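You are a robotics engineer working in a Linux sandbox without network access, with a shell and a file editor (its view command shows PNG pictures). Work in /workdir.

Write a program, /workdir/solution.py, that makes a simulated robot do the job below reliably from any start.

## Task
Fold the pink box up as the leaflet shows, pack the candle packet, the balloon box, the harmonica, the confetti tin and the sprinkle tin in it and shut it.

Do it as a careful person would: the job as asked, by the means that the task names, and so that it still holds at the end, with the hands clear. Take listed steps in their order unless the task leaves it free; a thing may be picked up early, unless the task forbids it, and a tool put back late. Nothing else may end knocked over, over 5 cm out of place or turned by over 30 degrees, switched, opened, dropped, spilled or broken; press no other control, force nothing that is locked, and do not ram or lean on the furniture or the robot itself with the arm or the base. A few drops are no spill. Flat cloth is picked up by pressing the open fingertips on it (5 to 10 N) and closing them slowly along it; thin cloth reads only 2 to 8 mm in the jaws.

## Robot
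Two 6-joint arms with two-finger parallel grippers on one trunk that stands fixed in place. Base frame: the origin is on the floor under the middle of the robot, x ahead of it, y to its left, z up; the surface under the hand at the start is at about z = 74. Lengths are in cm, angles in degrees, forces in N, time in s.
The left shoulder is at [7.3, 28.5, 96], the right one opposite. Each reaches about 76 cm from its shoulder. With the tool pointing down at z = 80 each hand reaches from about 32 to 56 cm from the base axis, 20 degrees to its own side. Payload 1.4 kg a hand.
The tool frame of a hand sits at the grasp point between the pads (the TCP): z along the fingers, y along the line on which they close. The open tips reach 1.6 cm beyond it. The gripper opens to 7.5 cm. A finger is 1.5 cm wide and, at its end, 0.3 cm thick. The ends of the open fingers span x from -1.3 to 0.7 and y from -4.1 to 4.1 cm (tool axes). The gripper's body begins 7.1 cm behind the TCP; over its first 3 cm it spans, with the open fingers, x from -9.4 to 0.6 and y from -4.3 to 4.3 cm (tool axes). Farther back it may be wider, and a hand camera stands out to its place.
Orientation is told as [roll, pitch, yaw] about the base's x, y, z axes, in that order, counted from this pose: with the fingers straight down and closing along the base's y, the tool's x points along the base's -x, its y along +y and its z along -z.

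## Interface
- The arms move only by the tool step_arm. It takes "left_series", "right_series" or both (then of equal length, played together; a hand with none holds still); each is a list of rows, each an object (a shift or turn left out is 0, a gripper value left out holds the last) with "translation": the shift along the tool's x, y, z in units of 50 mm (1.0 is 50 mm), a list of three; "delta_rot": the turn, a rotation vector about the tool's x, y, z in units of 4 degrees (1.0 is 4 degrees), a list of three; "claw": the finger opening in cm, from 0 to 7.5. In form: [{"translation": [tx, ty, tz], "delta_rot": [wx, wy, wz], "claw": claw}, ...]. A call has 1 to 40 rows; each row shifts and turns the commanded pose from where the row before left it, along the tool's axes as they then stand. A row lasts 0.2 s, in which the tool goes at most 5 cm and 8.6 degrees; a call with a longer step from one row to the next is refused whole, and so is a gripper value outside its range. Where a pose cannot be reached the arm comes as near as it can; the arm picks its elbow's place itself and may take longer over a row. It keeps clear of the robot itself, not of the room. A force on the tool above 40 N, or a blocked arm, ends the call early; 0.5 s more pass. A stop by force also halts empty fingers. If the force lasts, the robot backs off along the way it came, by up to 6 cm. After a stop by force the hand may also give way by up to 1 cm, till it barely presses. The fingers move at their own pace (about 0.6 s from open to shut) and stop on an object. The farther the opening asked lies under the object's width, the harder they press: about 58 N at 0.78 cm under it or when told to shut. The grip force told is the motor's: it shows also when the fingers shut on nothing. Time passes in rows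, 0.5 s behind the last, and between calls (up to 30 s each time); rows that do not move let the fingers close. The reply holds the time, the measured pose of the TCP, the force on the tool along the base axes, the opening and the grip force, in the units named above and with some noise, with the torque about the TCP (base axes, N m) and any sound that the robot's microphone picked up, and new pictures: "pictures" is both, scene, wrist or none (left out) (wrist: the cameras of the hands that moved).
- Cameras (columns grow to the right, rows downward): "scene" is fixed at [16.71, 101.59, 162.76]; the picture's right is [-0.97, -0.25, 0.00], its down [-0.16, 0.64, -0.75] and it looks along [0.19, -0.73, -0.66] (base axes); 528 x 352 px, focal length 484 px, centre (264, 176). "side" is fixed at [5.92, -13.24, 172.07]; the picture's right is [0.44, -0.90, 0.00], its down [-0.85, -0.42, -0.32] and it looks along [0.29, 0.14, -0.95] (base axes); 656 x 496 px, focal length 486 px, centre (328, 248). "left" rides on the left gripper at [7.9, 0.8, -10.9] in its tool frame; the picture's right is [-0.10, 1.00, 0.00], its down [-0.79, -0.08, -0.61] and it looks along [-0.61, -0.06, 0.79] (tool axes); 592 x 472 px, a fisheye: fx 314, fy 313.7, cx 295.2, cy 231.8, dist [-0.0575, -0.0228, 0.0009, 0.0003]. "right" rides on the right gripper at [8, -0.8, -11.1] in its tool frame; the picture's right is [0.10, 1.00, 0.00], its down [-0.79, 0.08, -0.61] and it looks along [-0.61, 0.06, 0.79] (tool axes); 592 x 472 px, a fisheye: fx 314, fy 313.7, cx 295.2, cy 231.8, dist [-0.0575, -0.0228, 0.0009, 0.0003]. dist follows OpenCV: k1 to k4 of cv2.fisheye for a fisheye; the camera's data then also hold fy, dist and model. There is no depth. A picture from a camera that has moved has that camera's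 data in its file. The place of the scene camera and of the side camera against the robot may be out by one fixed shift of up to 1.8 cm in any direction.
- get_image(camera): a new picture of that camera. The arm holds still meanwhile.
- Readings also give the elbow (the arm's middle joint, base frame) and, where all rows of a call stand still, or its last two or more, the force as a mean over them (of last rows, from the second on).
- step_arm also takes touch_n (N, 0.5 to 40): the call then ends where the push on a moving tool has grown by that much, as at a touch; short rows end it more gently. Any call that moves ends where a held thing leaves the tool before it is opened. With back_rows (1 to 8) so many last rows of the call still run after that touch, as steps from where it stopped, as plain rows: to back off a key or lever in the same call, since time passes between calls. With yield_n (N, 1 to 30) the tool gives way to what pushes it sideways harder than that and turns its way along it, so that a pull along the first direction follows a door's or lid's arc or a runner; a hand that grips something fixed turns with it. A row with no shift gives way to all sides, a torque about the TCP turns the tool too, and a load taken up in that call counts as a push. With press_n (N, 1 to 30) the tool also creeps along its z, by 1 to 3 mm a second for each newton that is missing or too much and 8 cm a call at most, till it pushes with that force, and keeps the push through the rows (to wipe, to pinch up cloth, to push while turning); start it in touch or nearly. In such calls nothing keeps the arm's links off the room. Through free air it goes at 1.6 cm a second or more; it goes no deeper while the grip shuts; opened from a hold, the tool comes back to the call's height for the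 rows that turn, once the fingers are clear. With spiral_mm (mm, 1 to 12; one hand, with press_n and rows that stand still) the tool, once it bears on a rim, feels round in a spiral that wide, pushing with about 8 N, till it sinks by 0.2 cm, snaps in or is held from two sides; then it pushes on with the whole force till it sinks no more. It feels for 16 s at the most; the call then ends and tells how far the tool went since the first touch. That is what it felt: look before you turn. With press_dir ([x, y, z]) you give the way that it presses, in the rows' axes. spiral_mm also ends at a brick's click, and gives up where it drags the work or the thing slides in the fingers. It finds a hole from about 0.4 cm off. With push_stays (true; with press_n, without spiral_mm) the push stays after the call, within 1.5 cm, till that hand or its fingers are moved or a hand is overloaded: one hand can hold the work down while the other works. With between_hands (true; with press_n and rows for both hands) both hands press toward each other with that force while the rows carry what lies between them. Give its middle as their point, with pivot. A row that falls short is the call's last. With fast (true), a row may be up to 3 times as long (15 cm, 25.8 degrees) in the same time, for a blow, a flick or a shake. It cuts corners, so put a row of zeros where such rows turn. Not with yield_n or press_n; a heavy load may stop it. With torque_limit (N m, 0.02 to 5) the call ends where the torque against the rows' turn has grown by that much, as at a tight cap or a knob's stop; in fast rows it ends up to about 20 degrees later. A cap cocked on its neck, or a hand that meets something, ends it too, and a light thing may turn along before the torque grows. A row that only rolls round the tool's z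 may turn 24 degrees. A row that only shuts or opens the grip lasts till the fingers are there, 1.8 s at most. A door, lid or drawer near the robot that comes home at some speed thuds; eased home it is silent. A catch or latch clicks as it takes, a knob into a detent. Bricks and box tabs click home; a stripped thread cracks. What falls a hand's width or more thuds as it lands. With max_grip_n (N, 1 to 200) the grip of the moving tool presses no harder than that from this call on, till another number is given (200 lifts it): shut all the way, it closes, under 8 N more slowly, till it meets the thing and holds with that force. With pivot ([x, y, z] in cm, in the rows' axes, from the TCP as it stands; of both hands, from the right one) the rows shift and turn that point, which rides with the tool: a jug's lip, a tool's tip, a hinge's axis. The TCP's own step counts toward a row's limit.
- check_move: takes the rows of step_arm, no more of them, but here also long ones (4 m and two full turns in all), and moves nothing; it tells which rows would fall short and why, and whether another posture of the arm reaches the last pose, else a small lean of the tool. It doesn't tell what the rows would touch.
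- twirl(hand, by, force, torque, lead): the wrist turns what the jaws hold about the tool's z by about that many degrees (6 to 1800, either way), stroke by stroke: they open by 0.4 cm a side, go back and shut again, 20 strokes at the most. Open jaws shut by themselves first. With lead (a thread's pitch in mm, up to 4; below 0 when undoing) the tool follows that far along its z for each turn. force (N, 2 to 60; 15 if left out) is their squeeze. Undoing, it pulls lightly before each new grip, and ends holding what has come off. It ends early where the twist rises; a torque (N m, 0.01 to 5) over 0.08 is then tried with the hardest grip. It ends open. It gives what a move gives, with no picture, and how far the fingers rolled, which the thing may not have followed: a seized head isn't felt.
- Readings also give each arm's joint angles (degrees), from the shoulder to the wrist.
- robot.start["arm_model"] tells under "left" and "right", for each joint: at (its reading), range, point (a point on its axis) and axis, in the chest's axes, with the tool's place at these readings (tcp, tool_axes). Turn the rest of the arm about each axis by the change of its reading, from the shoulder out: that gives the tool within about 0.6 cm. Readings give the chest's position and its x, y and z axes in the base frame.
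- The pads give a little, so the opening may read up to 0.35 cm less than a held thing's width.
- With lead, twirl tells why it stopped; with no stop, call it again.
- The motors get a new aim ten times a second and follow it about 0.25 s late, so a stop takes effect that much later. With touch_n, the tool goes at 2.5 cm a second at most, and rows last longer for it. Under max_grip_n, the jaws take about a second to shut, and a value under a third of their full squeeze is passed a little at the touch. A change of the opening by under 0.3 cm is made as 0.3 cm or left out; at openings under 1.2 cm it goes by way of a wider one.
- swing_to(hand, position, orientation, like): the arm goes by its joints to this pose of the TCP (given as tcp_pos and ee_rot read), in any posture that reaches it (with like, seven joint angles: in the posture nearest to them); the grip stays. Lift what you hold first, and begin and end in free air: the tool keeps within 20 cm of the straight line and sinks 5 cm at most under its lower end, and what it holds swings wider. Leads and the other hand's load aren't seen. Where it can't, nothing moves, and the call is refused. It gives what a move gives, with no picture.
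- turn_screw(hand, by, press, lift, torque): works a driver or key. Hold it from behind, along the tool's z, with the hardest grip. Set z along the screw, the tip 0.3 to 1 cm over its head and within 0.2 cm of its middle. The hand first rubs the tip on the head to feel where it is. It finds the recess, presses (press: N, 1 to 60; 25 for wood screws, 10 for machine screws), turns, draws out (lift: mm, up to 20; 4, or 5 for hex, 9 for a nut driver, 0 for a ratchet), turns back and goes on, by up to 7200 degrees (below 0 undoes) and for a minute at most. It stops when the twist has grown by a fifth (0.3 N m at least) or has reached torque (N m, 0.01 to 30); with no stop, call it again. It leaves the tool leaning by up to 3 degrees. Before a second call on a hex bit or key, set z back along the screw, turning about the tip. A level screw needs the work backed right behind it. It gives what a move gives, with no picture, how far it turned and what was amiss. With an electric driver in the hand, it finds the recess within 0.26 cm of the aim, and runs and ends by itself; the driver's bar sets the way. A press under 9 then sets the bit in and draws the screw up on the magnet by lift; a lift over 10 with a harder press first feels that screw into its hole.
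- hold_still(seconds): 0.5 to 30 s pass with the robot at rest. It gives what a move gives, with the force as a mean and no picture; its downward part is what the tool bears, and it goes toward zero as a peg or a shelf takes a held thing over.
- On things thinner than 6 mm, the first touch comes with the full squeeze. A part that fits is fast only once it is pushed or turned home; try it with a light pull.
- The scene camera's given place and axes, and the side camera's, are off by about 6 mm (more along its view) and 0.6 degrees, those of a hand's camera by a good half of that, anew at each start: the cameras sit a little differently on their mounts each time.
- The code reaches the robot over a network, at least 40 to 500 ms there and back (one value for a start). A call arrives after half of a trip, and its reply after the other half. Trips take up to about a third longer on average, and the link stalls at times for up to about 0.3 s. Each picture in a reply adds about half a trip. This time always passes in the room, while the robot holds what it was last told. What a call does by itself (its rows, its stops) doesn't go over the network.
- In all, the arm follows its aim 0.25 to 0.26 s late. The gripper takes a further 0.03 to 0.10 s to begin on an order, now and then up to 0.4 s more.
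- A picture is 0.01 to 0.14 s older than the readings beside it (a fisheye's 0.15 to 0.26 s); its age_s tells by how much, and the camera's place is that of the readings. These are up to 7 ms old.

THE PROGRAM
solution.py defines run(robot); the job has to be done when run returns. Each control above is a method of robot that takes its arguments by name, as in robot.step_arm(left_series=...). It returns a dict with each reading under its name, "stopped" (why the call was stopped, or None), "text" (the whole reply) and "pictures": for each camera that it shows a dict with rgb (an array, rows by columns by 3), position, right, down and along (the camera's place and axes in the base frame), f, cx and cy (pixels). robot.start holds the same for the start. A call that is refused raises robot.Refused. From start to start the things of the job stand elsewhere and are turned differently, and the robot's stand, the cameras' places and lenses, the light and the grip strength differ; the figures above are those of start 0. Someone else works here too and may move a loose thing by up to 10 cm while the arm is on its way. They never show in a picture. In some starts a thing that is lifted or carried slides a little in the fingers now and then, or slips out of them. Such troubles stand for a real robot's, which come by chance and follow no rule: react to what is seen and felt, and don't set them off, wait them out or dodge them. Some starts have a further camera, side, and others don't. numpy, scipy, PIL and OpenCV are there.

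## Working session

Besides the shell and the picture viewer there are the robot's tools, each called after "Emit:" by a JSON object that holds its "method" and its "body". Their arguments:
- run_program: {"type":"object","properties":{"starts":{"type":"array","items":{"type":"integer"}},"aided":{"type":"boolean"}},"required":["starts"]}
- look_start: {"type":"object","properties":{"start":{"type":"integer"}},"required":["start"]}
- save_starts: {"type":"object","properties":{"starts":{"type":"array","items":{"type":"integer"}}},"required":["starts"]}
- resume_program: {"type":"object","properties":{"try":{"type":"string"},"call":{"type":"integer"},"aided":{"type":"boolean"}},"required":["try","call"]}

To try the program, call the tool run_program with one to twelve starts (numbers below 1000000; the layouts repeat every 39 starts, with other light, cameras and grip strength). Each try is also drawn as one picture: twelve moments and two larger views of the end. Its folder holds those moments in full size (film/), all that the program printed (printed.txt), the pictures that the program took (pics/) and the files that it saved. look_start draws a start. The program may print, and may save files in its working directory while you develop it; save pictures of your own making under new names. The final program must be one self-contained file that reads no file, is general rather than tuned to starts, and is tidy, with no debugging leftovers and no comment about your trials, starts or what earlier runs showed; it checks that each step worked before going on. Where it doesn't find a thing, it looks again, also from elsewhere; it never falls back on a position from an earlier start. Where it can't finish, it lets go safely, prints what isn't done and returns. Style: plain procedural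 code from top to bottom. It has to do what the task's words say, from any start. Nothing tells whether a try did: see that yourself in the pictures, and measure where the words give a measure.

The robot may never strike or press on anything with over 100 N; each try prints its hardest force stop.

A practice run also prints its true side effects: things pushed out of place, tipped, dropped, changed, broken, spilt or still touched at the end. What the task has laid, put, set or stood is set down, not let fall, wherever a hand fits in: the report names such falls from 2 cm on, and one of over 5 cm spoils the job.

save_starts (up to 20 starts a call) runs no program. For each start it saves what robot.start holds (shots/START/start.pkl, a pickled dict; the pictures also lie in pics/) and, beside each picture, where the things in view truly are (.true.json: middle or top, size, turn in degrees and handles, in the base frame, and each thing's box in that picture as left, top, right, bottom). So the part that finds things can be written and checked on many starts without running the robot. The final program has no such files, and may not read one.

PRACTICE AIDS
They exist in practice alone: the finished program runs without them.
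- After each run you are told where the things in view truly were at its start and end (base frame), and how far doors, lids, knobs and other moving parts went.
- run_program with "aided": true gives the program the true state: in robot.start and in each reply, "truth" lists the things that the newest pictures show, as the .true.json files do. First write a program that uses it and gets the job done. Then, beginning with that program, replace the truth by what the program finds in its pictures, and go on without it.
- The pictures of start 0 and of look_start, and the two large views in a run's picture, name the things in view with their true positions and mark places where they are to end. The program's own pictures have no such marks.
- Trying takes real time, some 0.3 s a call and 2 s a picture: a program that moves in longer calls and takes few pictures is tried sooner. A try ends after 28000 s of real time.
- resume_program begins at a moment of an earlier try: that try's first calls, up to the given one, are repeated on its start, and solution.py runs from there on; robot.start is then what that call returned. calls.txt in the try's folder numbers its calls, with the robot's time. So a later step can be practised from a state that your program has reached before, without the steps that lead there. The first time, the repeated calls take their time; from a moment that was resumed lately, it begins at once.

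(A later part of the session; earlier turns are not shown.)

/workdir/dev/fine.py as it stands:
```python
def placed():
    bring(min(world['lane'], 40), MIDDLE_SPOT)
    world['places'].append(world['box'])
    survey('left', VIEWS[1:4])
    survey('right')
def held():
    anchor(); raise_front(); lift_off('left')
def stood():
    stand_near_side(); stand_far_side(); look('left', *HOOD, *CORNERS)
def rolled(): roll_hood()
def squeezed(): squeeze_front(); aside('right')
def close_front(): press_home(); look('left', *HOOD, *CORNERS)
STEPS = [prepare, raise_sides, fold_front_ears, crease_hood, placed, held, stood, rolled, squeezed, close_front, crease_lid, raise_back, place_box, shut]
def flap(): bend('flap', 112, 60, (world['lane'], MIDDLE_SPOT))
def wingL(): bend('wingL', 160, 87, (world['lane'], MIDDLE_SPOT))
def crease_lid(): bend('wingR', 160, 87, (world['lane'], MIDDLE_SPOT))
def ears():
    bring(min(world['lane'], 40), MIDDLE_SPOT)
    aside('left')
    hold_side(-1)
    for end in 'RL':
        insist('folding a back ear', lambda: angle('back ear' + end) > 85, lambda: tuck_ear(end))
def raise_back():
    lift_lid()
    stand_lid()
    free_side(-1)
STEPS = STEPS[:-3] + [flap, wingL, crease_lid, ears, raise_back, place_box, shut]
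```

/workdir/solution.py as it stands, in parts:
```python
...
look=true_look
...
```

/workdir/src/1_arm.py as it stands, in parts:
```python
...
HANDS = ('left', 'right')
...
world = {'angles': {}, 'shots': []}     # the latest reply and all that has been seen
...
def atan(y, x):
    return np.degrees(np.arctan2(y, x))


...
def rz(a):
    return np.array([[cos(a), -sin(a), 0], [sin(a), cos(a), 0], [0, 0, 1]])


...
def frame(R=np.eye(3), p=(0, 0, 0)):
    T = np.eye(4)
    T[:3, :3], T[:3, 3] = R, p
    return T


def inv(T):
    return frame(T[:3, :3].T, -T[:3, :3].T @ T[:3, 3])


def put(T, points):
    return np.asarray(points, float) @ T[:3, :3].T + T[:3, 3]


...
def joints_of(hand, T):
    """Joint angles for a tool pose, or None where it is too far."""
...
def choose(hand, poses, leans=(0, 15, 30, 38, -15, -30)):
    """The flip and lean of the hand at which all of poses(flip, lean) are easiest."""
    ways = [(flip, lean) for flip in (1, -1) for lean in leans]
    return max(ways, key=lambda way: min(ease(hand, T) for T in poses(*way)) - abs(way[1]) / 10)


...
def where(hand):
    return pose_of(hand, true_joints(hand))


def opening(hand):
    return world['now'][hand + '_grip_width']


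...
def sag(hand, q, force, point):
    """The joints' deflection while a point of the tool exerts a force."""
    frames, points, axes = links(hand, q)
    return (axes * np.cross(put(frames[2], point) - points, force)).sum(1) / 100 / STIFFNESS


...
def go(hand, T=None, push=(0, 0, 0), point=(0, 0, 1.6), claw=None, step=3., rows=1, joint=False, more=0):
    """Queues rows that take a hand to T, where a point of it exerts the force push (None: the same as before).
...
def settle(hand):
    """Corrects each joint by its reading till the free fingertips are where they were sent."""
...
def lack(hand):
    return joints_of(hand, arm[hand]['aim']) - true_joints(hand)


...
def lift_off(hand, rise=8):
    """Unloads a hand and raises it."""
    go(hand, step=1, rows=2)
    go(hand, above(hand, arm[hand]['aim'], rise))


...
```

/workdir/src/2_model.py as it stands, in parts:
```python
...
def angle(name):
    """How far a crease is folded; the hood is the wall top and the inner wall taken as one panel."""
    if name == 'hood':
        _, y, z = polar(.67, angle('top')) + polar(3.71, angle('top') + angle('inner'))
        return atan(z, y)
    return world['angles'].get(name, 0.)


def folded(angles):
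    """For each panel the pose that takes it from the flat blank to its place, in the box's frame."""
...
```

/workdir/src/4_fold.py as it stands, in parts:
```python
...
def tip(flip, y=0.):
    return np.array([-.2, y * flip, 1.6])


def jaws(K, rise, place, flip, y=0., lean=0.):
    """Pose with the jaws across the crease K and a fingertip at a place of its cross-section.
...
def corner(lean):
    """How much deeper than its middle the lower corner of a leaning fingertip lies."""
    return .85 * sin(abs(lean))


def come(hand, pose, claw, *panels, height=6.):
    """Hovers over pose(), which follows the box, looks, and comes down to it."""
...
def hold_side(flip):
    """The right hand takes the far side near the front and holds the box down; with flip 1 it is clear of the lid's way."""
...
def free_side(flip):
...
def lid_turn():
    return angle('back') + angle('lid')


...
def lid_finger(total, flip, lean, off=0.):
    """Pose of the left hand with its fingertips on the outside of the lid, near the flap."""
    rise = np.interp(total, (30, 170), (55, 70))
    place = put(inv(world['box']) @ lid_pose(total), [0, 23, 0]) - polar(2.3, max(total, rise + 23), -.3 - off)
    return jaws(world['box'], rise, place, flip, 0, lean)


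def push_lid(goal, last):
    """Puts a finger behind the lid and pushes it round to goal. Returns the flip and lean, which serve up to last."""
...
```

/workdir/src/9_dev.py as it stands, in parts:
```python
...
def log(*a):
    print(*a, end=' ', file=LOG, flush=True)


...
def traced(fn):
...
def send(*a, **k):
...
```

```bash
cd /workdir; cat src/4_fold.py
```

```text
# ---------------------------------------------------------------- folding with one hand

WIDTH = {'sideL': 3.9, 'sideR': 3.9, 'wingL': 2.88, 'wingR': 2.88, 'flap': 3., 'hood': 4.38}


def tip(flip, y=0.):
    return np.array([-.2, y * flip, 1.6])


def jaws(K, rise, place, flip, y=0., lean=0.):
    """Pose with the jaws across the crease K and a fingertip at a place of its cross-section.

    The hand stands at the angle rise over the unfolded panel and leans along the crease by lean;
    y picks the fingertip: half the opening, negative for the inner one.
    """
    return K @ at(rx(rise - 90) @ ry(lean) @ rz(90 - 90 * flip) @ DOWN, place, tip(flip, y))


def corner(lean):
    """How much deeper than its middle the lower corner of a leaning fingertip lies."""
    return .85 * sin(abs(lean))


def come(hand, pose, claw, *panels, height=6.):
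    """Hovers over pose(), which follows the box, looks, and comes down to it."""
    for _ in range(3):
        first = pose()
        hover(hand, first, claw, height)
        look(hand, *panels)
        if gap(first, pose())[0] < 2:
            break
    go(hand, shift(pose(), [0, 0, 1]))
    go(hand, pose(), step=.6)


def pin(K, flip, rise, claw, depth, z=.07, force=0., pull=0., step=.9, rows=1, grip=True):
    """Queues a pose of the left hand in which its inner fingertip presses the card at a depth behind the crease."""
    go('left', jaws(K, rise, [0, -depth, z], flip, -claw / 2), push=K[:3, :3] @ [0, -pull, -force], point=tip(flip, -claw / 2),
       claw=claw if grip else None, step=step, rows=rows)


def pin_force(name):
    """How hard to pin the card; near the shoulder the joints' friction adds much to the force that is read."""
    return np.interp(np.linalg.norm((crease(name)[:3, 3] - shoulder('left'))[:2]), (20, 34), (21, 26 if WIDTH[name] > 3.5 else 24))


def prise(name, flip, grip):
    """Gets a flat panel's edge off the table: the jaws squeeze it toward the crease and roll."""
    K, claw, force = crease(name), WIDTH[name] + 2.1, pin_force(name)
    pin(K, flip, 86.5, claw, 1.3, z=1)
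    settle('left')
    pin(K, flip, 86.5, claw, 1.3, step=.5)
    pin(K, flip, 86.5, claw, 1.3, force=force, step=.5, rows=6)
    send()
    pin(K, flip, 86.5, claw - .9, 1., force=force, step=2, grip=False)
    go('left', push=None, claw=0)
    send(rest=4, max_grip_n=grip)
    rise = 122 if name == 'hood' else 114
    while rise > 100 and ease('left', jaws(K, rise, [0, -1, 0], flip, -claw / 2)) < 0:
        rise -= 2
    pin(K, flip, rise, opening('left'), 1., force=force, step=.4, rows=8, grip=False)
    arm['left']['claw'] = opening('left')
    pin(K, flip, rise, claw, 1., z=1.5, step=1)
    pin(K, flip, 90, 7.5, 2.4, z=2.5, step=2)
    send()
    go('left', rows=1)
    send(max_grip_n=200, rest=0)


def stroke(name, flip, peak):
    """Bends a raised panel further: the inner fingertip pins the card while the outer pad carries the edge round.

    The pad keeps the same spot on the edge all the way, since it would jam in sliding. Returns the angle aimed at.
    """
    K, width, start = crease(name), WIDTH[name], angle(name)
    steep = start > 55 and peak > 115
    over = .9 if steep else width * sin(start)
    lead = .25 if 18 < start and not steep else 0
    depth = 5.2 if steep else min(6.8 - width * cos(start), 3.5 if width < 3.5 else 3.)
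    force = pin_force(name)

    def touch(a):
        c = over - lead * min(1, (a - start) / 50)
        _, y, z = polar(width, a) + [0, depth - .3, -.27]
        rise = 90 + atan(z, y) - np.degrees(np.arcsin(min(c / np.hypot(y, z), 1)))
        if a < rise:
            return rise, np.sqrt(max(y * y + z * z - c * c, 0)) - .15
        _, y, z = polar(width - c, a) + [0, depth - .3, 0]
        return 90 + atan(z, y), np.hypot(y, z) - .15

    top = start
    while top < (peak if start > 18 or name == 'hood' else start + min(42, 28 + start)):
        rise, claw = touch(top + 1)
        if rise > 125 or ease('left', jaws(K, rise, [0, -depth, 0], flip, -claw / 2)) < 0:
            break
        top += 1
    wide = min(7.5, width * cos(start) + depth + .7 + steep)
    pin(K, flip, 88, wide, depth, z=1.5, step=2)
    pin(K, flip, 88, wide, depth, step=.5)
    pin(K, flip, 88, wide, depth, force=force, step=.5, rows=6)
    send()
    if steep:
        pin(K, flip, touch(start)[0], wide, depth, force=force)
    else:
        pin(K, flip, 88, depth - .45 + width * cos(start), depth, force=force, pull=3, step=.5, rows=2)
    for a in np.linspace(start, top, max(3, int((top - start) / 15)) + 1)[1:]:
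        load = np.interp(a, (75, 120), (force, 17)) if peak > 115 else force
        pin(K, flip, *touch(a), depth, force=load, pull=np.interp(a, (100, 160), (4, 0)))
    if top > 150:
        claw = touch(180)[1]
        for rise, z in ((90, .2), (87, .1), (86.5, .05)):
            go('left', jaws(K, rise, [0, -depth, z], flip, -claw / 2), push=[0, 0, -20], point=tip(flip), claw=claw, step=.9, rows=2)
    for a in np.arange(top, 95, -22)[1:]:
        pin(K, flip, *touch(a), depth, force=load)
    pin(K, flip, touch(min(top, 110))[0], 7.5, depth, force=load, rows=4)
    pin(K, flip, 90, 7.5, depth, z=1.5, step=1)
    pin(K, flip, 90, 7.5, depth, z=2.5, step=2)
    send()
    return top


def bending_ease(name, flip):
    upright, *tilted = (ease('left', jaws(crease(name), rise, [0, y, z], flip)) for rise, y, z in ((88, 1.4, 2.5), (106, -1, 0), (120, -1, 0)))
    return min(upright, tilted[0]) + max(tilted[1], 0) / 5


def best_flip(name):
    return max((1, -1), key=lambda flip: bending_ease(name, flip))


def bend(name, peak, goal, place=None):
    """Bends a panel of the flat blank up, stroke by stroke, till it rests at the angle goal; the box is kept near place."""
    if place:
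        bring(*place)
    flip, grips = best_flip(name), cycle((18, 22, 15) if name in ('flap', 'hood') else (15, 19, 12))

    def ready():
        return jaws(crease(name), 90, [0, -2.4, 2.5], flip, -3.75)

    def done():
        if gap(arm['left']['aim'], ready())[0] > 3.5:
            come('left', ready, 7.5, name, height=4)
            send()
        look('left', name)
        return angle(name) >= goal

    def action():
        if place and np.linalg.norm(world['box'][:2, 3] - place) > 4:
            bring(*place)
        elif angle(name) < 4:
            prise(name, flip, next(grips))
        else:
            stroke(name, flip, peak)

    insist(f'folding the {name}', done, action, tries=14)
    lift_off('left', 5)


def carry(name, box):
    """Slides the box to another place, holding it by a raised side."""
    rise = min(90, angle(name) + 33)
    claw = min(5.6, 3.9 * sin(max(rise - angle(name), 0)) + 2.6)
    deep = .7 + claw * cos(rise) / sin(rise) / 1.5

    def grip(flip, off=0., out=deep, K=None):
        return jaws(crease(name) if K is None else K, rise, polar(out, rise, off), flip)

    there = box @ inv(world['box']) @ crease(name)
    flip, _ = choose('left', lambda flip, _: [grip(flip), grip(flip, K=there)], (0,))
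    come('left', lambda: grip(flip, claw / 2 - .9, 4.5), claw, name, height=3)
    go('left', grip(flip, claw / 2 - .9), step=1.2)
    go('left', grip(flip, .3), claw=1.6, step=.4)
    go('left', grip(flip), claw=0)
    wait('left', 2)
    send()
    if not .03 < opening('left') < 1:
        raise Trouble('the side is not between the fingers')
    world['box'] = box
    go('left', grip(flip), push=[0, 0, -1], step=1.5)
    go('left', grip(flip, claw / 2 - .9, deep + .2), claw=claw, step=1, rows=3)
    go('left', above('left', grip(flip, claw / 2 - .9, 5), 2.5))
    send()
    look('left', name)


def bring(x, y, yaw=0):
    """Puts the box at a place unless it is there already."""
    box, name = frame(rz(yaw), [x, y, TABLE]), 'sideL' if angle('sideL') > 25 else 'sideR'
    insist('moving the box', lambda: gap(box, world['box'])[0] < 2 and gap(box, world['box'])[1] < 6, lambda: carry(name, box))


def sweep_ear(end):
    """Swings a front ear in: one fingertip pins the floor near its corner and the other goes round it."""
    sx, name = (-1 if end == 'L' else 1), 'front ear' + end

    def pose(heading, claw, flip, z=0.):
        out = np.array([sx * cos(heading), -sin(heading), 0])
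        K = world['box'] @ frame(np.c_[np.cross(out, [0, 0, 1]), out, [0, 0, 1]], [sx * 7.45, -4.33, .2 + z])
        return jaws(K, 94, [0, 0, 0], flip, -claw / 2)

    flip, _ = choose('left', lambda flip, _: [pose(heading, 4, flip) for heading in (38, 100)], (0,))
    come('left', lambda: pose(38, 7.5, flip), 7.5, name, 'side' + end)
    go('left', push=[0, 0, -25], point=tip(flip, -3.75), step=.5, rows=3)
    send()
    for heading, claw in ((48, 6.), (65, 5.), (85, 3.5), (100, 2.), (100, .8)):
        go('left', pose(heading, claw, flip), push=[0, 0, -25], point=tip(flip, -claw / 2), claw=claw, step=.5)
    send()
    go('left', pose(100, 6, flip), push=[0, 0, -25], point=tip(flip, -3), claw=6, step=.9, rows=3)
    go('left', pose(100, 6, flip, 1), step=1)
    go('left', pose(100, 6, flip, 7))
    send()
    look('left', name, 'side' + end)


# ---------------------------------------------------------------- the front wall, with both hands

HOOD = ('front', 'top', 'inner')
CORNERS = ('sideL', 'sideR', 'front earL', 'front earR')
FRONT_FLIP, FRONT_LEAN = -1, 30


def swing(hand, K, pose, point, goal, force, skew, stride=18):
    """Pushes a panel round its crease; pose(a) puts the finger on it at angle a, and the push grows while the panel lags."""
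    def spoke(T):
        return put(inv(K) @ T, point)[1:]

    grid = np.arange(goal - 160, goal + 40, 5.)
    table = np.degrees(np.unwrap([np.arctan2(*spoke(pose(a))[::-1]) for a in grid]))

    def reached():
        return float(np.interp((atan(*spoke(where(hand))[::-1]) - table[20] + 180) % 360 - 180 + table[20], table, grid))

    now, push = reached(), force / 2
    for k in range(18):
        aim = min(goal, now + (stride if k else stride / 2))
        direction = polar(-push * np.tan(np.radians(skew(now))), np.interp((now + aim) / 2, grid, table), -push)
        go(hand, pose(aim), push=K[:3, :3] @ direction, point=point, step=.6, rows=4)
        send()
        now = reached()
        if now > goal - 4:
            break
        lag = 1.5 * np.radians(aim - now) * np.hypot(*spoke(where(hand)))
        push = float(np.clip(push + (0 if k else force / 2) + np.clip(lag, -.7, 1.3), 0, 14))
    return now


def anchor():
    """The left hand pins the back of the floor."""
    def pose(flip, lean):
        return jaws(world['box'] @ frame(rz(180), [0, 4.5, THICK]), 118, [0, 0, .15], flip, 0, lean)

    way = choose('left', lambda flip, lean: [pose(flip, lean)], (20, 30))
    come('left', lambda: pose(*way), 0, *HOOD)
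    go('left', push=[0, 0, -22], step=.5, rows=3)
    send()


def front_jaws(rise, y, z, claw, side=1):
    """Pose of the right hand with its outer (side 1) or inner fingertip at a place before the front crease."""
    return jaws(crease('front'), rise, np.r_[0, y, z] + polar(corner(FRONT_LEAN), rise), FRONT_FLIP, side * claw / 2, FRONT_LEAN)


def front_step(rise, y, z, pull=0., lift=0., claw=7.5, side=1, **options):
    go('right', front_jaws(rise, y, z, claw, side), push=crease('front')[:3, :3] @ [0, -pull, lift],
       point=tip(FRONT_FLIP, side * claw / 2), claw=claw, step=.6, **options)


def raise_front():
    """The right hand's outer finger lifts the front wall, then holds it upright while the inner one pins the floor."""
    come('right', lambda: front_jaws(58, 7.4, 1., 7.5), 7.5, *HOOD)
    if angle('front') < 35:
        front_step(58, 5.6, .25)
        settle('right')
        front_step(58, 4.3, .15)
        front_step(58, 4.3, .15, pull=5)
        send()
        swing('right', crease('front'), lambda a: front_jaws(58 + a / 4, *polar(4.2, a)[1:], 7.5), tip(FRONT_FLIP, 3.75),
              82, 4.5, lambda a: 45 + a / 6)
        for a in (55, 28):
            front_step(58 + a / 4, *polar(4.3, a + 2)[1:])
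    extra = np.zeros(6)
    for rise, y, z, pull, lift, claw in ((66, 4.2, .7, 0, 0, 7.5), (70, 2.3, .7, 0, 0, 7.5), (82, 1.9, 1.1, 3, 1.5, 7.5),
                                         (90, 1., 1.3, 5, 1, 6.4), (91, .05, 1., 6, 0, 5.4), (91, .05, .3, 6, 0, 5.4)):
        front_step(rise, y, z, pull, lift, claw, more=extra)
        send()
        extra = extra + .6 * lack('right')
    front_step(91, -5.35, .13, 6, -17, 5.4, -1, more=extra, rows=4)
    front_step(91, -5.35, .13, 0, -17, 5.4, -1, rows=2)
    send()


def stand_near_side():
    """Stands the near side upright, so that its ear snaps under the wall top."""
    def pose(y, z=2.):
        return jaws(crease('sideL', 3.5), 90, [0, y, z], 1, 0, 45)

    come('left', lambda: pose(1.8), 4.6, *HOOD, *CORNERS)
    settle('left')
    go('left', pose(-1.9), claw=3.6, step=.4, push=crease('sideL')[:3, :3] @ [0, -2, 0])
    wait('left', 2)
    go('left', pose(.6, 2.5), claw=4, step=.6)
    go('left', pose(1., 7))
    send()


def stand_far_side():
    """Stands the far side upright likewise, with one fingertip on the floor."""
    def pose(claw, z=.13):
        return jaws(crease('sideR', -2.5), 92, [0, -4.2, z + corner(30)], -1, -claw / 2, -30)

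    def press(claw, pull=0., **options):
        go('left', pose(claw), push=crease('sideR')[:3, :3] @ [0, -pull, -22], point=tip(-1, -claw / 2), claw=claw, **options)

    come('left', lambda: pose(7.5, 1), 7.5, *HOOD, *CORNERS)
    settle('left')
    go('left', pose(7.5), step=.5)
    press(7.5, step=.5, rows=4)
    press(4.3, 3, step=.4)
    send()
    press(7.5, 3, step=.8, rows=3)
    lift_off('left')
    send()


def roll_hood():
    """The left fingertip rolls the inner wall over the ears, till the right hand's inner finger can take it."""
    K = crease('front') @ frame(p=[-6, -.15, 4.1])

    def pose(a, rise=None, by=(0, 0, 0)):
        place = polar(np.interp(a, (130, 170), (3.3, 2.9)), a) + by
        return jaws(K, rise or np.interp(a, (130, 180, 265), (152, 145, 139)), place, -1, 0, -3)

    go('left', pose(110, 152, [0, -5, 4]), claw=0, joint=True)
    go('left', pose(118, 152, [0, 0, 1.3]), step=1.5)
    settle('left')
    go('left', pose(125, 152), step=.5)
    send()
    return swing('left', K, pose, tip(-1), 222, 5, lambda a: max(10, 165 - a), stride=16)


def squeeze_front():
    """The right hand takes the inner wall over from the left one, closes it on the front wall and wipes it down."""
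    go('left', push=None, more=-.45 * arm['left']['sag'], rows=3)
    send()
    for claw in (5.4, 3.2):
        front_step(90, .1, .7, claw=claw, rows=4)
        send()
    lift_off('left', 7)
    send()
    for claw in (2.4, 1.7, 1.2, .9):
        front_step(90, .1, .7, claw=claw, rows=2)
    send()
    go('right', claw=0)
    wait('right', 3)
    send(max_grip_n=45)
    go('right', push=[0, 0, -26], rows=5)
    for grip in (45, 24, 14, 9, 6):
        go('right', push=None, claw=0, rows=2)
        send(max_grip_n=grip)
    go('right', rows=3)
    go('right', claw=7.5, step=1, rows=6)
    wait('right', 2)
    send(max_grip_n=200)
    lift_off('right', 7)
    send()


def press_home():
    """Presses the top of the front wall till the tabs click into their slots."""
    def pose(flip, z=0.):
        return jaws(crease('front') @ frame(rz(90), [0, -.45, WALL + .1]), 90, [0, 0, z], flip)

    flip, _ = choose('left', lambda flip, _: [pose(flip)], (0,))
    come('left', lambda: pose(flip, .6), 0, *HOOD)
    if angle('front') < 80:
        raise Trouble('the tabs have not caught')
    settle('left')
    go('left', pose(flip), step=.3)
    for force in (10, 20, 30):
        go('left', push=[0, 0, -force], rows=4)
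    send()
    lift_off('left')
    send()


def lock_front():
    anchor()
    raise_front()
    lift_off('left')
    stand_near_side()
    stand_far_side()
    look('left', *HOOD, *CORNERS)
    roll_hood()
    squeeze_front()
    aside('right')
    press_home()
    look('left', *HOOD, *CORNERS)


# ---------------------------------------------------------------- the back wall and the lid

def side_grip(flip, out=0.):
    return jaws(crease('sideR', 1.7 + out), 90, [0, 0, 3.1 + out], flip, 0, 45 if flip < 0 else 37)


def hold_side(flip):
    """The right hand takes the far side near the front and holds the box down; with flip 1 it is clear of the lid's way."""
    come('right', lambda: side_grip(flip, 1.5), 3., height=4)
    settle('right')
    go('right', side_grip(flip), step=.6)
    go('right', claw=0)
    wait('right', 3)
    send()
    if not .03 < opening('right') < 1:
        raise Trouble('the side is not between the fingers')
    go('right', push=[0, 0, -10], rows=3)
    send()


def free_side(flip):
    go('right', rows=3)
    go('right', claw=2.5)
    wait('right', 2)
    go('right', side_grip(flip, 2), step=1)
    go('right', side_grip(flip, 6))
    send()


def tuck_ear(end):
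    """Folds a back ear flat against its side, so that it springs back no further than square."""
    sx, name = (-1 if end == 'L' else 1), 'back ear' + end
    start = angle(name) - 38

    def pose(a, flip, lean, z=2.3):
        return jaws(world['box'] @ frame(rz(90), [sx * (9.65 - 2.9 * sin(a)), 6.33 + 2.9 * cos(a), z]), 90, [0, 0, 0], flip, 0, lean)

    way = choose('left', lambda *way: [pose(start, *way, 9), pose(start, *way), pose(90, *way), pose(155, *way)], (0, 15, -15) if end == 'L' else (0, 15, 25, 35))
    come('left', lambda: pose(start, *way), 0, name)
    settle('left')
    axes = world['box'][:3, :3]
    for a in np.linspace(start, 150, 9)[1:]:
        go('left', pose(a, *way), step=1., push=axes @ [-sx * cos(a), -sin(a), 0])
    go('left', pose(157, *way), push=axes @ [sx * 2.5, 0, 0], rows=2)
    send()
    go('left', pose(140, *way), rows=2)
    go('left', pose(140, *way, 8))
    send()
    look('left', name)


def lid_pose(total):
    """The lid's pose when it has turned by so much in all: the back wall stands up first."""
    back = min(total, 88)
    return world['box'] @ folded({'back': back, 'lid': total - back})['lid']


def lid_turn():
    return angle('back') + angle('lid')


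def lift_lid():
    """Raises back wall and lid by a wing, far enough for a finger to get under them."""
    def pose(total, flip, z=1.1):
        return jaws(lid_pose(total) @ frame(rz(90), [-9.22, 17.5, 0]), 90, [0, 0, z], flip, 0, 35)

    flip, _ = choose('left', lambda flip, _: [pose(total, flip) for total in (0, 30, 56)], (0,))
    come('left', lambda: pose(lid_turn(), flip), 3, 'back', 'lid')
    settle('left')
    go('left', claw=0)
    wait('left', 4)
    send(max_grip_n=20)
    for total in np.linspace(lid_turn(), 56, 11)[1:]:
        go('left', pose(total, flip), step=1.5, push=lid_pose(total)[:3, 2] * 1.5)
    for total in (49, 42, 35):
        go('left', pose(total, flip), step=1.5)
    go('left', claw=3)
    wait('left', 2)
    go('left', pose(35, flip, 7))
    send(max_grip_n=200)
    look('left', 'back', 'lid')


def lid_finger(total, flip, lean, off=0.):
    """Pose of the left hand with its fingertips on the outside of the lid, near the flap."""
    rise = np.interp(total, (30, 170), (55, 70))
    place = put(inv(world['box']) @ lid_pose(total), [0, 23, 0]) - polar(2.3, max(total, rise + 23), -.3 - off)
    return jaws(world['box'], rise, place, flip, 0, lean)


def push_lid(goal, last):
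    """Puts a finger behind the lid and pushes it round to goal. Returns the flip and lean, which serve up to last."""
    way = choose('left', lambda *way: [lid_finger(total, *way) for total in (lid_turn(), goal, last)], (0, 15, -15, 30, -30))
    come('left', lambda: lid_finger(lid_turn(), *way, 2.5), 0, 'back', 'lid')
    go('left', lid_finger(lid_turn(), *way, 1), step=1.5)
    for total in np.linspace(lid_turn(), goal, int((goal - lid_turn()) / 10) + 2)[1:]:
        go('left', lid_finger(total, *way), push=lid_pose(total)[:3, 2] * 2, step=1.2)
    send()
    return way


def stand_lid():
    """Creases the back wall and the lid, and lets them spring back to where they rest."""
    way = push_lid(115, 115)
    for total in (110, 90, 70, 55):
        go('left', lid_finger(total, *way), step=1.5)
    go('left', lid_finger(55, *way, 3))
    lift_off('left')
    send()
    look('left', 'back', 'lid')


def straddle(total, flip, lean, outer=(6.95, 2.3)):
    """Pose and opening of the left hand with one fingertip on the lid and the other behind the back wall."""
    inner = put(inv(world['box']) @ lid_pose(total), [0, 15.3, -corner(lean)])
    _, y, z = inner - [0, *outer]
    claw = np.hypot(y, z)
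    return jaws(world['box'], atan(-y, z), inner, flip, -claw / 2, lean), claw


def flap_finger(rise, y, flip, lean):
    """Pose of the right hand's closed fingers over the front wall."""
    return jaws(world['box'] @ frame(rz(180)), rise, [0, -y, 4.8 + corner(lean)], flip, 0, lean)


def shut_lid():
    """The left hand shuts the lid and backs the box while the right one tucks the flap in behind the front wall."""
    hold_side(1)
    way = push_lid(142, 160)
    free_side(1)
    behind = world['box'][:3, 1]
    for total in (150, 157):
        go('left', lid_finger(total, *way), push=[0, 0, -1.5], step=.7)
    send()

    def lower(total, down, back=0., outer=(6.95, 2.3), **options):
        pose, claw = straddle(total, *way, outer)
        go('left', pose, push=[0, 0, -down] - back * behind, claw=claw, step=.6, rows=3, **options)

    extra = np.zeros(6)
    for outer in ((3.5, 5.9), (8.3, 5.3), (8, 2.5)):
        lower(157, 2, outer=outer)
        send()
    for _ in range(3):
        lower(156, 2, more=extra)
        send()
        extra = extra + .6 * lack('left')
    tuck = choose('right', lambda *way: [flap_finger(82, -10, *way), flap_finger(67, -5.6, *way)], (0, 15, -15))
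    come('right', lambda: flap_finger(82, -10.5, *tuck), 0, 'back', 'lid', 'flap', height=3)
    settle('right')
    for total, down, rise, y, force in ((156, 2, 82, -8, 1), (156, 2, 82, -6.7, 4), (156, 2, 82, -5.6, 6), (161, 3, 78, -5.6, 6), (167, 5, 72, -5.6, 6), (173, 6, 67, -5.6, 6)):
        lower(total, down, force - 1, more=extra)
        go('right', flap_finger(rise, y, *tuck), push=force * behind, step=.6, rows=3)
        send()
    lower(174, 4)
    go('right', flap_finger(67, -7, *tuck), step=.6, rows=3)
    go('right', flap_finger(67, -10, *tuck))
    send()
    for total, down in ((180, 8), (180, 15), (180, 2), (175, 0), (168, 0), (158, 0)):
        lower(total, down)
        send()
    look('right', 'back', 'lid', 'flap')
```

```bash
cd /workdir; cat src/6_main.py src/9_dev.py dev/a1.py
```

```text
# ---------------------------------------------------------------- the job

LEFT_SPOT, MIDDLE_SPOT = 27., 14.


def prepare():
    begin()
    find_blank()
    aside('right')
    survey('left')
    survey('right')


def raise_sides():
    first = max(('sideL', 'sideR'), key=lambda name: bending_ease(name, best_flip(name)) + 2 * (name == 'sideL'))
    if bending_ease(first, best_flip(first)) < 16:
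        bend(first, 110, 29)
        bring(float(np.clip(world['box'][0, 3], world['lane'], 44)), LEFT_SPOT)
    bend(first, 110, 53)
    if first == 'sideL':
        bend('sideR', 110, 53, (min(world['lane'], 39), LEFT_SPOT))
    else:
        bend('sideL', 110, 53, (max(world['lane'], 40), LEFT_SPOT - 3))


def fold_front_ears():
    bring(world['lane'], LEFT_SPOT)
    for end in 'LR':
        insist('folding a front ear', lambda: angle('front ear' + end) > 55, lambda: sweep_ear(end))


def crease_hood():
    bend('hood', 114, 45, (world['lane'], LEFT_SPOT))


def close_front():
    bring(min(world['lane'], 40), MIDDLE_SPOT)
    world['places'].append(world['box'])
    survey('left', VIEWS[1:4])
    survey('right')
    insist('locking the front wall', lambda: angle('inner') > 80 and angle('top') > 85, lock_front, tries=3)


def crease_lid():
    for name, peak, goal in (('flap', 112, 60), ('wingL', 160, 87), ('wingR', 160, 87)):
        bend(name, peak, goal, (world['lane'], MIDDLE_SPOT))


def raise_back():
    bring(min(world['lane'], 40), MIDDLE_SPOT)
    aside('left')
    hold_side(-1)
    for end in 'RL':
        insist('folding a back ear', lambda: angle('back ear' + end) > 85, lambda: tuck_ear(end))
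    lift_lid()
    stand_lid()
    free_side(-1)


def place_box():
    aside('right')
    bring(min(world['lane'], 42), 2.5, 10)
    aside('left')


def shut():
    shut_lid()
    for hand in HANDS:
        aside(hand)


STEPS = [prepare, raise_sides, fold_front_ears, crease_hood, close_front, crease_lid, raise_back, place_box, shut]


def run(the_robot):
    global robot
    robot = the_robot
    try:
        for step in STEPS:
            step()
    except (Trouble, Unfinished) as why:
        recover()
        print(f'Not done: {why}')


# ================================================================ DEV ONLY
import pickle, os, time, traceback
np.set_printoptions(precision=1, suppress=True, linewidth=200, legacy='1.25')
NAME = {'sideL': 'left side', 'sideR': 'right side', 'front earL': 'left front ear', 'front earR': 'right front ear', 'back earL': 'left back ear',
        'back earR': 'right back ear', 'front': 'front wall', 'top': 'wall top', 'inner': 'inner wall', 'back': 'back wall', 'lid': 'lid',
        'flap': 'lid flap', 'wingL': 'left lid wing', 'wingR': 'right lid wing'}
SHORT = {n: n.replace('front ear', 'fe').replace('back ear', 'be').replace('side', 's').replace('wing', 'w').replace('front', 'fr').replace('inner', 'in') for n in NAME}


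class Rec:
    def __init__(s, r):
        s.r, s.start, s.Refused, s.n, s.f, s.truth = r, r.start, r.Refused, 0, open('log.pkl', 'wb'), r.start.get('truth')

    def note(s, *what):
        pickle.dump(what, s.f); s.f.flush()

    def __getattr__(s, name):
        def call(**k):
            rep = getattr(s.r, name)(**k); s.n += 1
            if rep.get('pictures'): s.truth = rep.get('truth')
            s.note('call', s.n, name, k, {a: b for a, b in rep.items() if a != 'pictures'})
            if rep.get('heard'): log(f"<{rep['heard']}>")
            if rep.get('stopped'): log(f"<STOP {s.n} {rep['stopped'][:70]}>")
            return rep
        return call


def log(*a):
    print(*a, end=' ', file=LOG, flush=True)


def truth():
    return {t['name'].replace('pink box ', ''): t for t in robot.truth or []}


def true_box():
    b = truth().get('pink box')
    return b and frame(rz(b['yaw']), [*b['centre'][:2], TABLE])


def true_angles():
    t = truth()
    return {n: t[m]['now'] for n, m in NAME.items() if m in t}


def snap(kind, hand, names, picture):
    robot.note(kind, robot.n, hand, names, dict(eye=eye(hand), tool=where(hand), box=world['box'].copy(), angles=dict(world['angles']), claw=opening(hand),
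               other=where(other(hand)), other_claw=opening(other(hand)), gauge=world.get('gauge'), truth=robot.truth, lens=arm[hand]['lens'], step=world.get('step')))


def true_look(hand, *names):
    send()
    picture = take(hand); snap('look', hand, names, picture)
    if true_box() is not None:
        world['box'] = world['gauge'] @ true_box()
    world['angles'].update(true_angles())
    names = [k for m in names for k in (HOOD if m == 'hood' else (m,))]; b = truth().get('pink box')
    log(f"[{robot.n}", *[f"{SHORT[k]}={true_angles()[k]:.0f}" if k in true_angles() else SHORT[k] + '?' for k in names],
        '?' if not b else '@%.0f,%.0f/%.0f' % (*b['centre'][:2], b['yaw']) + (f" tilt{b['tilt']}" if b['tilt'] > 1 else '') + ']')


def true_find_blank():
    world['box'] = true_box(); world['places'] = [world['box']]
    x = world['box'][0, 3]; world['lane'] = float(max(min(x + 3, 40), 37, x - 10.5))


_calibrate = calibrate
def calibrate():
    _calibrate()
    if true_box() is not None: world['gauge'] = world['box'] @ inv(true_box())
    log('c')


WATCHING = []
def traced(fn):
    def wrap(*a, **k):
        log(fn.__name__ + ('' if not a or not isinstance(a[0], str) else '(' + a[0] + ')'))
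        on = fn.__name__ in WATCH
        if on: WATCHING.append(fn.__name__)
        try: r = fn(*a, **k)
        finally:
            if on: WATCHING.pop()
        if isinstance(r, float): log(f'>{r:.0f}')
        return r
    wrap.__name__ = fn.__name__
    return wrap


_send = send
def send(*a, **k):
    hands = [h for h in HANDS if arm[h]['rows']]
    if not (WATCHING and hands) or DRY: return _send(*a, **k)
    _send(*a, **k); h = hands[0]; robot.get_image(camera=SPY or h); t = true_angles(); b = truth().get('pink box'); n = world['now']
    B = world['gauge'] @ true_box() if b else world['box']
    log(f"\n  <{robot.n}", *[f"{SHORT[k]}={t[k]:.0f}" for k in SHOW if k in t], '' if not b else '@%.1f,%.1f/%.0f t%d' % (*b['centre'][:2], b['yaw'], b['tilt']),
        h[0], put(inv(B) @ where(h), [0, 0, 1.6]), 'F', -np.round(B[:3, :3].T @ n[h + '_contact_force']), 'w%.1f>' % n[h + '_grip_width'])


for _n in 'shut_lid prise stroke carry sweep_ear anchor raise_front stand_near_side stand_far_side roll_hood squeeze_front press_home hold_side free_side tuck_ear lift_lid stand_lid push_lid recover swing'.split():
    if _n in globals(): globals()[_n] = traced(globals()[_n])


def save(name):
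    world['now'] = {k: v for k, v in world['now'].items() if k != 'pictures'}
    pickle.dump((arm, world, robot.n), open(name + '.ck', 'wb'))


def restore(path):
    a, w, robot.n = pickle.load(open('/workdir/runs/' + path + '.ck', 'rb'))
    arm.update(a); world.update(w)
    if 'left_tcp_pos' in robot.start: world['now'] = robot.start


def run(the_robot):
    global robot, LOG
    LOG = open('trace.txt', 'w'); robot = Rec(the_robot); steps = STEPS
    names = [s.__name__ for s in STEPS]
    if RESUME:
        restore(RESUME); steps = STEPS[names.index(RESUME.split('/')[1]) + 1:]
    try:
        for step in steps:
            world['step'] = step.__name__; log(f'\n{step.__name__.upper()} {robot.n}:'); step(); send(); save(step.__name__)
            if step.__name__ == UNTIL: break
        print('end', robot.n, {SHORT[k]: round(v) for k, v in world['angles'].items()})
    except (Trouble, Unfinished) as why:
        log('\nFAILED', why, traceback.format_exc().split('\n')[-8:-2:2]); print('FAILED in', world['step'], robot.n, str(why)[:100])
        if not DRY: recover()
DRY = False
_print = print
def print(*a, **k):
    (_print if 'file' in k or a[0] == 'end' or a[0] == 'FAILED in' else lambda *a: log('{', str(a[0])[:90], '}'))(*a, **k)
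exec(open('/workdir/dev/fine.py').read())
```

```bash
cd /workdir; cat src/3_see.py; cat dev/fine.py; cat tools/build.py; ls dev tools; ls start0/pics
```

```text
# ---------------------------------------------------------------- seeing

SEEN_TIPS = np.array([[.62, -3.9, 1.55], [.62, 3.9, 1.55]])
RIMS = {name: outline_points(panel[3], .45) for name, panel in PANELS.items()}


def project(picture, camera, points):
    x, y, z = np.moveaxis(put(inv(camera), points), -1, 0)
    if picture.get('model') == 'fisheye':
        radius = np.hypot(x, y) + 1e-9
        t = np.minimum(np.arctan2(radius, z), 1.45)
        scale = t * np.polyval([*picture['dist'][::-1], 1], t * t) / radius
    else:
        scale = 1 / np.maximum(z, 1e-3)
    return np.stack([picture['cx'] + picture['f'] * x * scale,
                     picture['cy'] + picture.get('fy', picture['f']) * y * scale], -1)


def camera_of(picture):
    u, _, v = np.linalg.svd(np.array([picture['right'], picture['down'], picture['along']], float).T)
    return frame(u @ v, picture['position'])


def eye(hand):
    return where(hand) @ arm[hand]['mount']


def take(camera):
    picture = robot.get_image(camera=camera)['pictures'][camera]
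    smooth = cv2.GaussianBlur(picture['rgb'].astype(np.float32), (0, 0), .8)
    return {**picture, 'pink': smooth[..., 0] - smooth[..., 1]}


def silhouette(picture, camera, poses):
    mask = np.zeros(picture['rgb'].shape[:2], np.uint8)
    for name, (rim, _) in RIMS.items():
        for z in (0, THICK / 2, THICK):
            pixels = project(picture, camera, put(poses[name], at_height(rim, z)))
            cv2.fillPoly(mask, [np.round(pixels * 16).astype(np.int32)], 1, shift=4)
    return mask


def find_edges(picture, camera, angles, width):
    """Points of the model's silhouette, each with the pink edge found across it and the normal there."""
    poses = folded(angles)
    mask, found = silhouette(picture, camera, poses), []
    for name, (rim, along) in RIMS.items():
        points, outward = at_height(rim, THICK), at_height(along[:, ::-1] * [1, -1], 0)
        viewer = put(inv(poses[name]), camera[:3, 3])
        points[(((viewer - points) * outward).sum(1) > 0) == (viewer[2] > 0), 2] = 0.
        pixels = project(picture, camera, put(poses[name], points))
        tangent = project(picture, camera, put(poses[name], points + .1 * at_height(along, 0))) - pixels
        normal = tangent[:, ::-1] * [1, -1] / (np.linalg.norm(tangent, axis=1)[:, None] + 1e-9)
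        ahead, behind = (np.maximum(*[map_coordinates(mask, (pixels + side * d * normal).T[::-1], order=0, cval=1) for d in (3, 6)])
                         for side in (1, -1))
        normal[ahead > behind] *= -1
        steps = np.arange(-width - 4, width + 4.01, .5)
        across = pixels[:, None] + steps[None, :, None] * normal[:, None]
        value = map_coordinates(picture['pink'], [across[..., 1], across[..., 0]], order=1)
        drop = (value[:, :-4] - value[:, 4:])[:, 5:-5]
        i, k = np.arange(len(rim)), np.clip(drop.argmax(1), 1, drop.shape[1] - 2)
        bend = np.minimum(drop[i, k - 1] - 2 * drop[i, k] + drop[i, k + 1], -1e-3)
        offset = steps[k + 7] + .5 * np.clip(.5 * (drop[i, k - 1] - drop[i, k + 1]) / bend, -1, 1)
        good = (ahead != behind) & (value[i, k + 1] > 15) & (value[i, k + 13] < -10)
        if good.any():
            found.append((name, points[good], (pixels + offset[:, None] * normal)[good], normal[good]))
    return found


def misfit(picture, camera, angles, found):
    poses = folded(angles)
    return np.concatenate([np.zeros(0)] + [((project(picture, camera, put(poses[name], points)) - pixels) * normal).sum(1)
                                           for name, points, pixels, normal in found])


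def fit_camera(picture, camera, widths=(25, 20, 12, 6, 4, 3)):
    """The camera's pose in the box's frame that lays the model's silhouette on the picture."""
    def moved(x):
        return frame(turn(x[3:]) @ camera[:3, :3], camera[:3, 3] + x[:3])

    x, angles = np.zeros(6), world['angles']
    for width in widths:
        found = find_edges(picture, moved(x), angles, width)
        x = least_squares(lambda x: np.r_[misfit(picture, moved(x), angles, found), x / [1, 1, 1, 2, 2, 2]],
                          x, loss='soft_l1', f_scale=width / 6).x
    return moved(x), found, misfit(picture, moved(x), angles, found)


def tip_pixels(picture, hand):
    """Where the tips of the open fingers show in their own camera."""
    bright, tips = cv2.GaussianBlur(picture['rgb'].astype(np.float32).max(2), (0, 0), .7), []
    for x, y in np.round(project(picture, arm[hand]['given mount'], SEEN_TIPS)).astype(int):
        patch = cv2.resize(bright[y - 24:y + 40, x - 32:x + 32], None, fx=4, fy=4, interpolation=cv2.INTER_CUBIC)
        dark = patch < (np.percentile(patch[200:], 15) + np.median(patch[:120])) / 2
        count, labels, stats, _ = cv2.connectedComponentsWithStats(dark.astype(np.uint8))
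        if count < 2:
            return None
        v, u = np.nonzero(labels == 1 + stats[1:, 4].argmax())
        top = v < v.min() + 12
        tips.append([x - 32.5 + (u[top].mean() + .5) / 4, y - 24.5 + (v[top].mean() + .5) / 4])
    return np.array(tips)


def calibrate():
    """Fits the joints' offsets, the cameras' mounts and the places of the box to all survey pictures."""
    def unpack(x):
        arms = {hand: (part[:6], arm[hand]['given mount'] @ frame(turn(part[9:]), part[6:9]))
                for hand, part in zip(HANDS, x[:24].reshape(2, 12))}
        return arms, [T @ frame(rz(yaw), [dx, dy, 0]) for T, (dx, dy, yaw) in zip(world['places'], x[24:].reshape(-1, 3))]

    def errors(x):
        arms, places = unpack(x)
        parts = [x[:24] / np.tile([2, 2, 2, 2, 2, 3, .3, .3, .3, .4, .4, .4], 2), x[24:] / 10]
        for hand, place, q, points, pixels, normal in world['shots']:
            camera = inv(places[place]) @ pose_of(hand, q + arms[hand][0]) @ arms[hand][1]
            parts.append(((project(arm[hand]['lens'], camera, points) - pixels) * normal).sum(1) / 6)
        for hand in HANDS:
            if arm[hand]['tips']:
                parts.append((project(arm[hand]['lens'], arms[hand][1], SEEN_TIPS) - np.median(arm[hand]['tips'], 0)).ravel() / .7)
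        return np.concatenate(parts)

    arms, world['places'] = unpack(least_squares(errors, np.zeros(24 + 3 * len(world['places']))).x)
    world['box'] = world['places'][-1]
    for hand in HANDS:
        a = arm[hand]
        q = joints_of(hand, a['aim']) - a['offset']
        a['offset'], a['mount'] = arms[hand]
        a['aim'] = pose_of(hand, q + a['offset'])


VIEWS = [(2, 3, 14, 0, 0, 0), (0, 0, 9, 10, 25, 55), (3, 8, 10, 30, -25, -55),
         (0, -5, 8, 0, -25, 50), (2, 2, 9, 35, 20, -20), (-3, 3, 9, 5, 10, -65)]


def survey(hand, views=VIEWS):
    """Pictures the box from several postures and calibrates the arm on it."""
    for x, y, z, lean, tilt, spin in views:
        place = put(world['box'], [x, y, z])
        out = (place - shoulder(hand)) * [1, 1, 0]
        place -= out * (1 - np.clip(np.linalg.norm(out), 28, 50) / np.linalg.norm(out))
        poses = [frame(tool(bearing(hand, place), more, tilt, spin), place) for more in range(lean, 60, 5)]
        pose = next((T for T in poses if ease(hand, T) > 6), None)
        if pose is None:
            continue
        route(hand, pose, 7.5)
        send(rest=2)
        picture = take(hand)
        tips = tip_pixels(picture, hand)
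        if tips is not None:
            arm[hand]['tips'].append(tips)
        _, found, error = fit_camera(picture, inv(world['box']) @ eye(hand))
        if len(error) > 70 and np.sqrt(np.mean(error ** 2)) < 1.1:
            poses = folded(world['angles'])
            points = np.concatenate([put(poses[name], points) for name, points, _, _ in found])
            pixels, normal = (np.concatenate([edge[k] for edge in found]) for k in (2, 3))
            world['shots'].append((hand, len(world['places']) - 1, true_joints(hand) - arm[hand]['offset'],
                                   points[::2], pixels[::2], normal[::2]))
            calibrate()
    aside(hand)


def begin():
    world.update(now=robot.start, heard='')
    for hand in HANDS:
        picture = robot.start['pictures'][hand]
        mount = inv(pose_of(hand, read_joints(hand))) @ camera_of(picture)
        arm[hand].update({'offset': np.zeros(6), 'way': np.zeros(6), 'claw': opening(hand), 'mount': mount, 'given mount': mount, 'tips': [],
                          'lens': {key: value for key, value in picture.items() if key != 'rgb'}})
    for hand in HANDS:
        sync(hand)
def placed():
    bring(min(world['lane'], 40), MIDDLE_SPOT)
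    world['places'].append(world['box'])
    survey('left', VIEWS[1:4])
    survey('right')
def held():
    anchor(); raise_front(); lift_off('left')
def stood():
    stand_near_side(); stand_far_side(); look('left', *HOOD, *CORNERS)
def rolled(): roll_hood()
def squeezed(): squeeze_front(); aside('right')
def close_front(): press_home(); look('left', *HOOD, *CORNERS)
STEPS = [prepare, raise_sides, fold_front_ears, crease_hood, placed, held, stood, rolled, squeezed, close_front, crease_lid, raise_back, place_box, shut]
def flap(): bend('flap', 112, 60, (world['lane'], MIDDLE_SPOT))
def wingL(): bend('wingL', 160, 87, (world['lane'], MIDDLE_SPOT))
def crease_lid(): bend('wingR', 160, 87, (world['lane'], MIDDLE_SPOT))
def ears():
    bring(min(world['lane'], 40), MIDDLE_SPOT)
    aside('left')
    hold_side(-1)
    for end in 'RL':
        insist('folding a back ear', lambda: angle('back ear' + end) > 85, lambda: tuck_ear(end))
def raise_back():
    lift_lid()
    stand_lid()
    free_side(-1)
STEPS = STEPS[:-3] + [flap, wingL, crease_lid, ears, raise_back, place_box, shut]
"""build.py [final] [resume=RUN/STEP] [until=STEP] [true=look,find_blank] [extra=file]"""
import sys,glob
o=dict(a.split('=') if '=' in a else (a,1) for a in sys.argv[1:])
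s=''.join(open(f).read() for f in sorted(glob.glob('/workdir/src/[1-8]_*.py')))
if 'final' not in o:
    s+=open('/workdir/src/9_dev.py').read()+f"RESUME={o.get('resume')!r};UNTIL={o.get('until')!r};WATCH={o.get('watch','').split(',')!r};SPY={o.get('spy')!r};SHOW={o.get('show','front,top,inner,sideL,sideR').replace('_',' ').split(',')!r}\n"
    for n in filter(None,o.get('true','').split(',')): s+=f'{n}=true_{n}\n'
    if 'extra' in o: s+=open(o['extra']).read()
open('/workdir/solution.py','w').write(s)
dev:
__pycache__
a1.py
b1.py
b2.py
box.py
core.py
fine.py
fold.py
kin.py
rec.py
s1.py
vis0.py

tools:
avg.py
blocked.py
build.py
calls.py
coll.py
coll2.py
coll3.py
common.py
dry.py
dry2.py
forces.py
geo.py
kin_check.py
lag.py
lg.py
maps.py
mont.py
reach_front.py
sol.py
stiff.py
summ.py
t1.py
t2.py
t3.py
t4.py
t5.py
t6.py
t7.py
tips.py
tr.sh
000_left.json
000_left.png
000_right.json
000_right.png
000_scene.json
000_scene.png
000_side.json
000_side.png
```

View /workdir/start0/pics/000_scene.png

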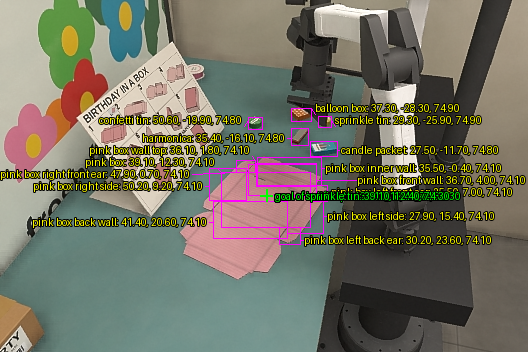

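```bash
cd /workdir
cat > dev/c1.py <<'E'
exec(open('/workdir/dev/fine.py').read())
def creased():
    hold_side(1)
    way = push_lid(144, 144)
    for total in (135, 120, 100, 80, 60):
        go('left', lid_finger(total, *way), step=1.5)
    go('left', lid_finger(60, *way, 3))
    lift_off('left')
    send()
    free_side(1)
    look('left', 'back', 'lid', 'flap')

def lid_path(total):
    back = min(88, angle('back') + .68 * (total - lid_turn()))
    return folded({'back': back, 'lid': total - back})['lid']

def straddle(total, flip, lean, off=0., backing=False):
    inner = put(lid_path(total), [0, 15.3, -corner(lean) - off])
    _, y, z = inner - [0, 6.95, 2.3]
    rise, claw = (atan(-y, z), np.hypot(y, z)) if backing else (50, 7.5)
    return jaws(world['box'], rise, inner, flip, -claw / 2, lean), claw

def shut_lid():
    behind = world['box'][:3, 1]
    tuck = choose('right', lambda *way: [flap_finger(60, -7.4, 2.3, *way), flap_finger(70, -5.6, 4.8, *way)], (0, 15, -15))
    come('right', lambda: flap_finger(60, -8, 2.3, *tuck), 0, 'back', 'lid', 'flap', height=5)
    go('right', flap_finger(60, -7.3, 2.3, *tuck), step=.5)
    settle('right')
    way = choose('left', lambda *way: [straddle(lid_turn(), *way, 2)[0], straddle(156, *way)[0], straddle(178, *way, 0, True)[0]], (0, 15, -15))
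    log(tuck, way)
    come('left', lambda: straddle(lid_turn(), *way, 2)[0], 7.5, 'back', 'lid', 'flap')
    settle('left')
    trim = {hand: np.zeros(6) for hand in HANDS}

    def lower(total, down, back=0., backing=True, **options):
        pose, claw = straddle(total, *way, 0, backing)
        q = joints_of('left', pose)
        more = trim['left'] + sag('left', q, -back * behind, tip(way[0], claw / 2))
        go('left', pose, push=down * (world['box'] @ lid_path(total))[:3, 2], point=tip(way[0], -claw / 2), claw=claw, step=.8, more=more, **options)

    for total in np.linspace(lid_turn(), 150, 8):
        lower(total, np.interp(total, (lid_turn(), 150), (0, 2)), backing=False)
    send()
    for backing in (False, True, True):
        trim['left'] += .6 * lack('left')
        lower(155, 2.2, backing=backing, rows=3)
        send()
    go('right', flap_finger(60, -8.3, 3, *tuck), step=.8)
    go('right', flap_finger(70, -8.3, 4.8, *tuck), step=.8)
    settle('right')
    for total, down, y, force in ((155, 2.5, -7.4, 1), (155, 3.5, -6.6, 3.5), (155, 4.5, -5.9, 5), (155, 4.5, -5.9, 5), (161, 6, -5.9, 5.5), (167, 7, -5.9, 6), (172, 8, -5.9, 6), (172, 8, -5.9, 6)):
        lower(total, down, max(0, force - .5), rows=3)
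        go('right', flap_finger(70, y, 4.8, *tuck), push=force * behind, step=.6, rows=3, more=trim['right'])
        send()
        log('R', put(inv(world['box']) @ where('right'), [0, 0, 1.6]), 'Lo', put(inv(world['box']) @ where('left'), tip(way[0], opening('left') / 2)))
        for hand in HANDS:
            trim[hand] += .4 * lack(hand)
    trim['left'] *= 0
    lower(174, 4)
    go('right', flap_finger(70, -7, 4.8, *tuck), step=.6, rows=3)
    go('right', flap_finger(70, -10, 4.8, *tuck))
    send()
    for total, down in ((180, 8), (180, 14), (180, 2), (175, 0), (168, 0), (158, 0)):
        lower(total, down)
        send()
    look('right', 'back', 'lid', 'flap')
shut_lid = traced(shut_lid)

def flap_finger(rise, y, z, flip, lean):
    return jaws(world['box'] @ frame(rz(180)), rise, [0, -y, z + corner(lean)], flip, 0, lean)
def shut(): shut_lid()
STEPS = STEPS[:-1] + [creased, shut]
E
python tools/build.py true=look,find_blank resume=110_start32/place_box extra=dev/c1.py watch=shut_lid show=back,lid,flap spy=scene; cat tools/tr.sh
```

```text
#!/bin/bash
# tr.sh RUN [pattern]: traces of all starts of a run
for d in /workdir/runs/$1_*; do echo "== ${d##*/}"; grep -E "${2:-.}" $d/trace.txt | sed -E 's/( recover)+/ recover/g; s/ c( c)+/ c+/g' | cut -c1-${3:-1500}; done
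```

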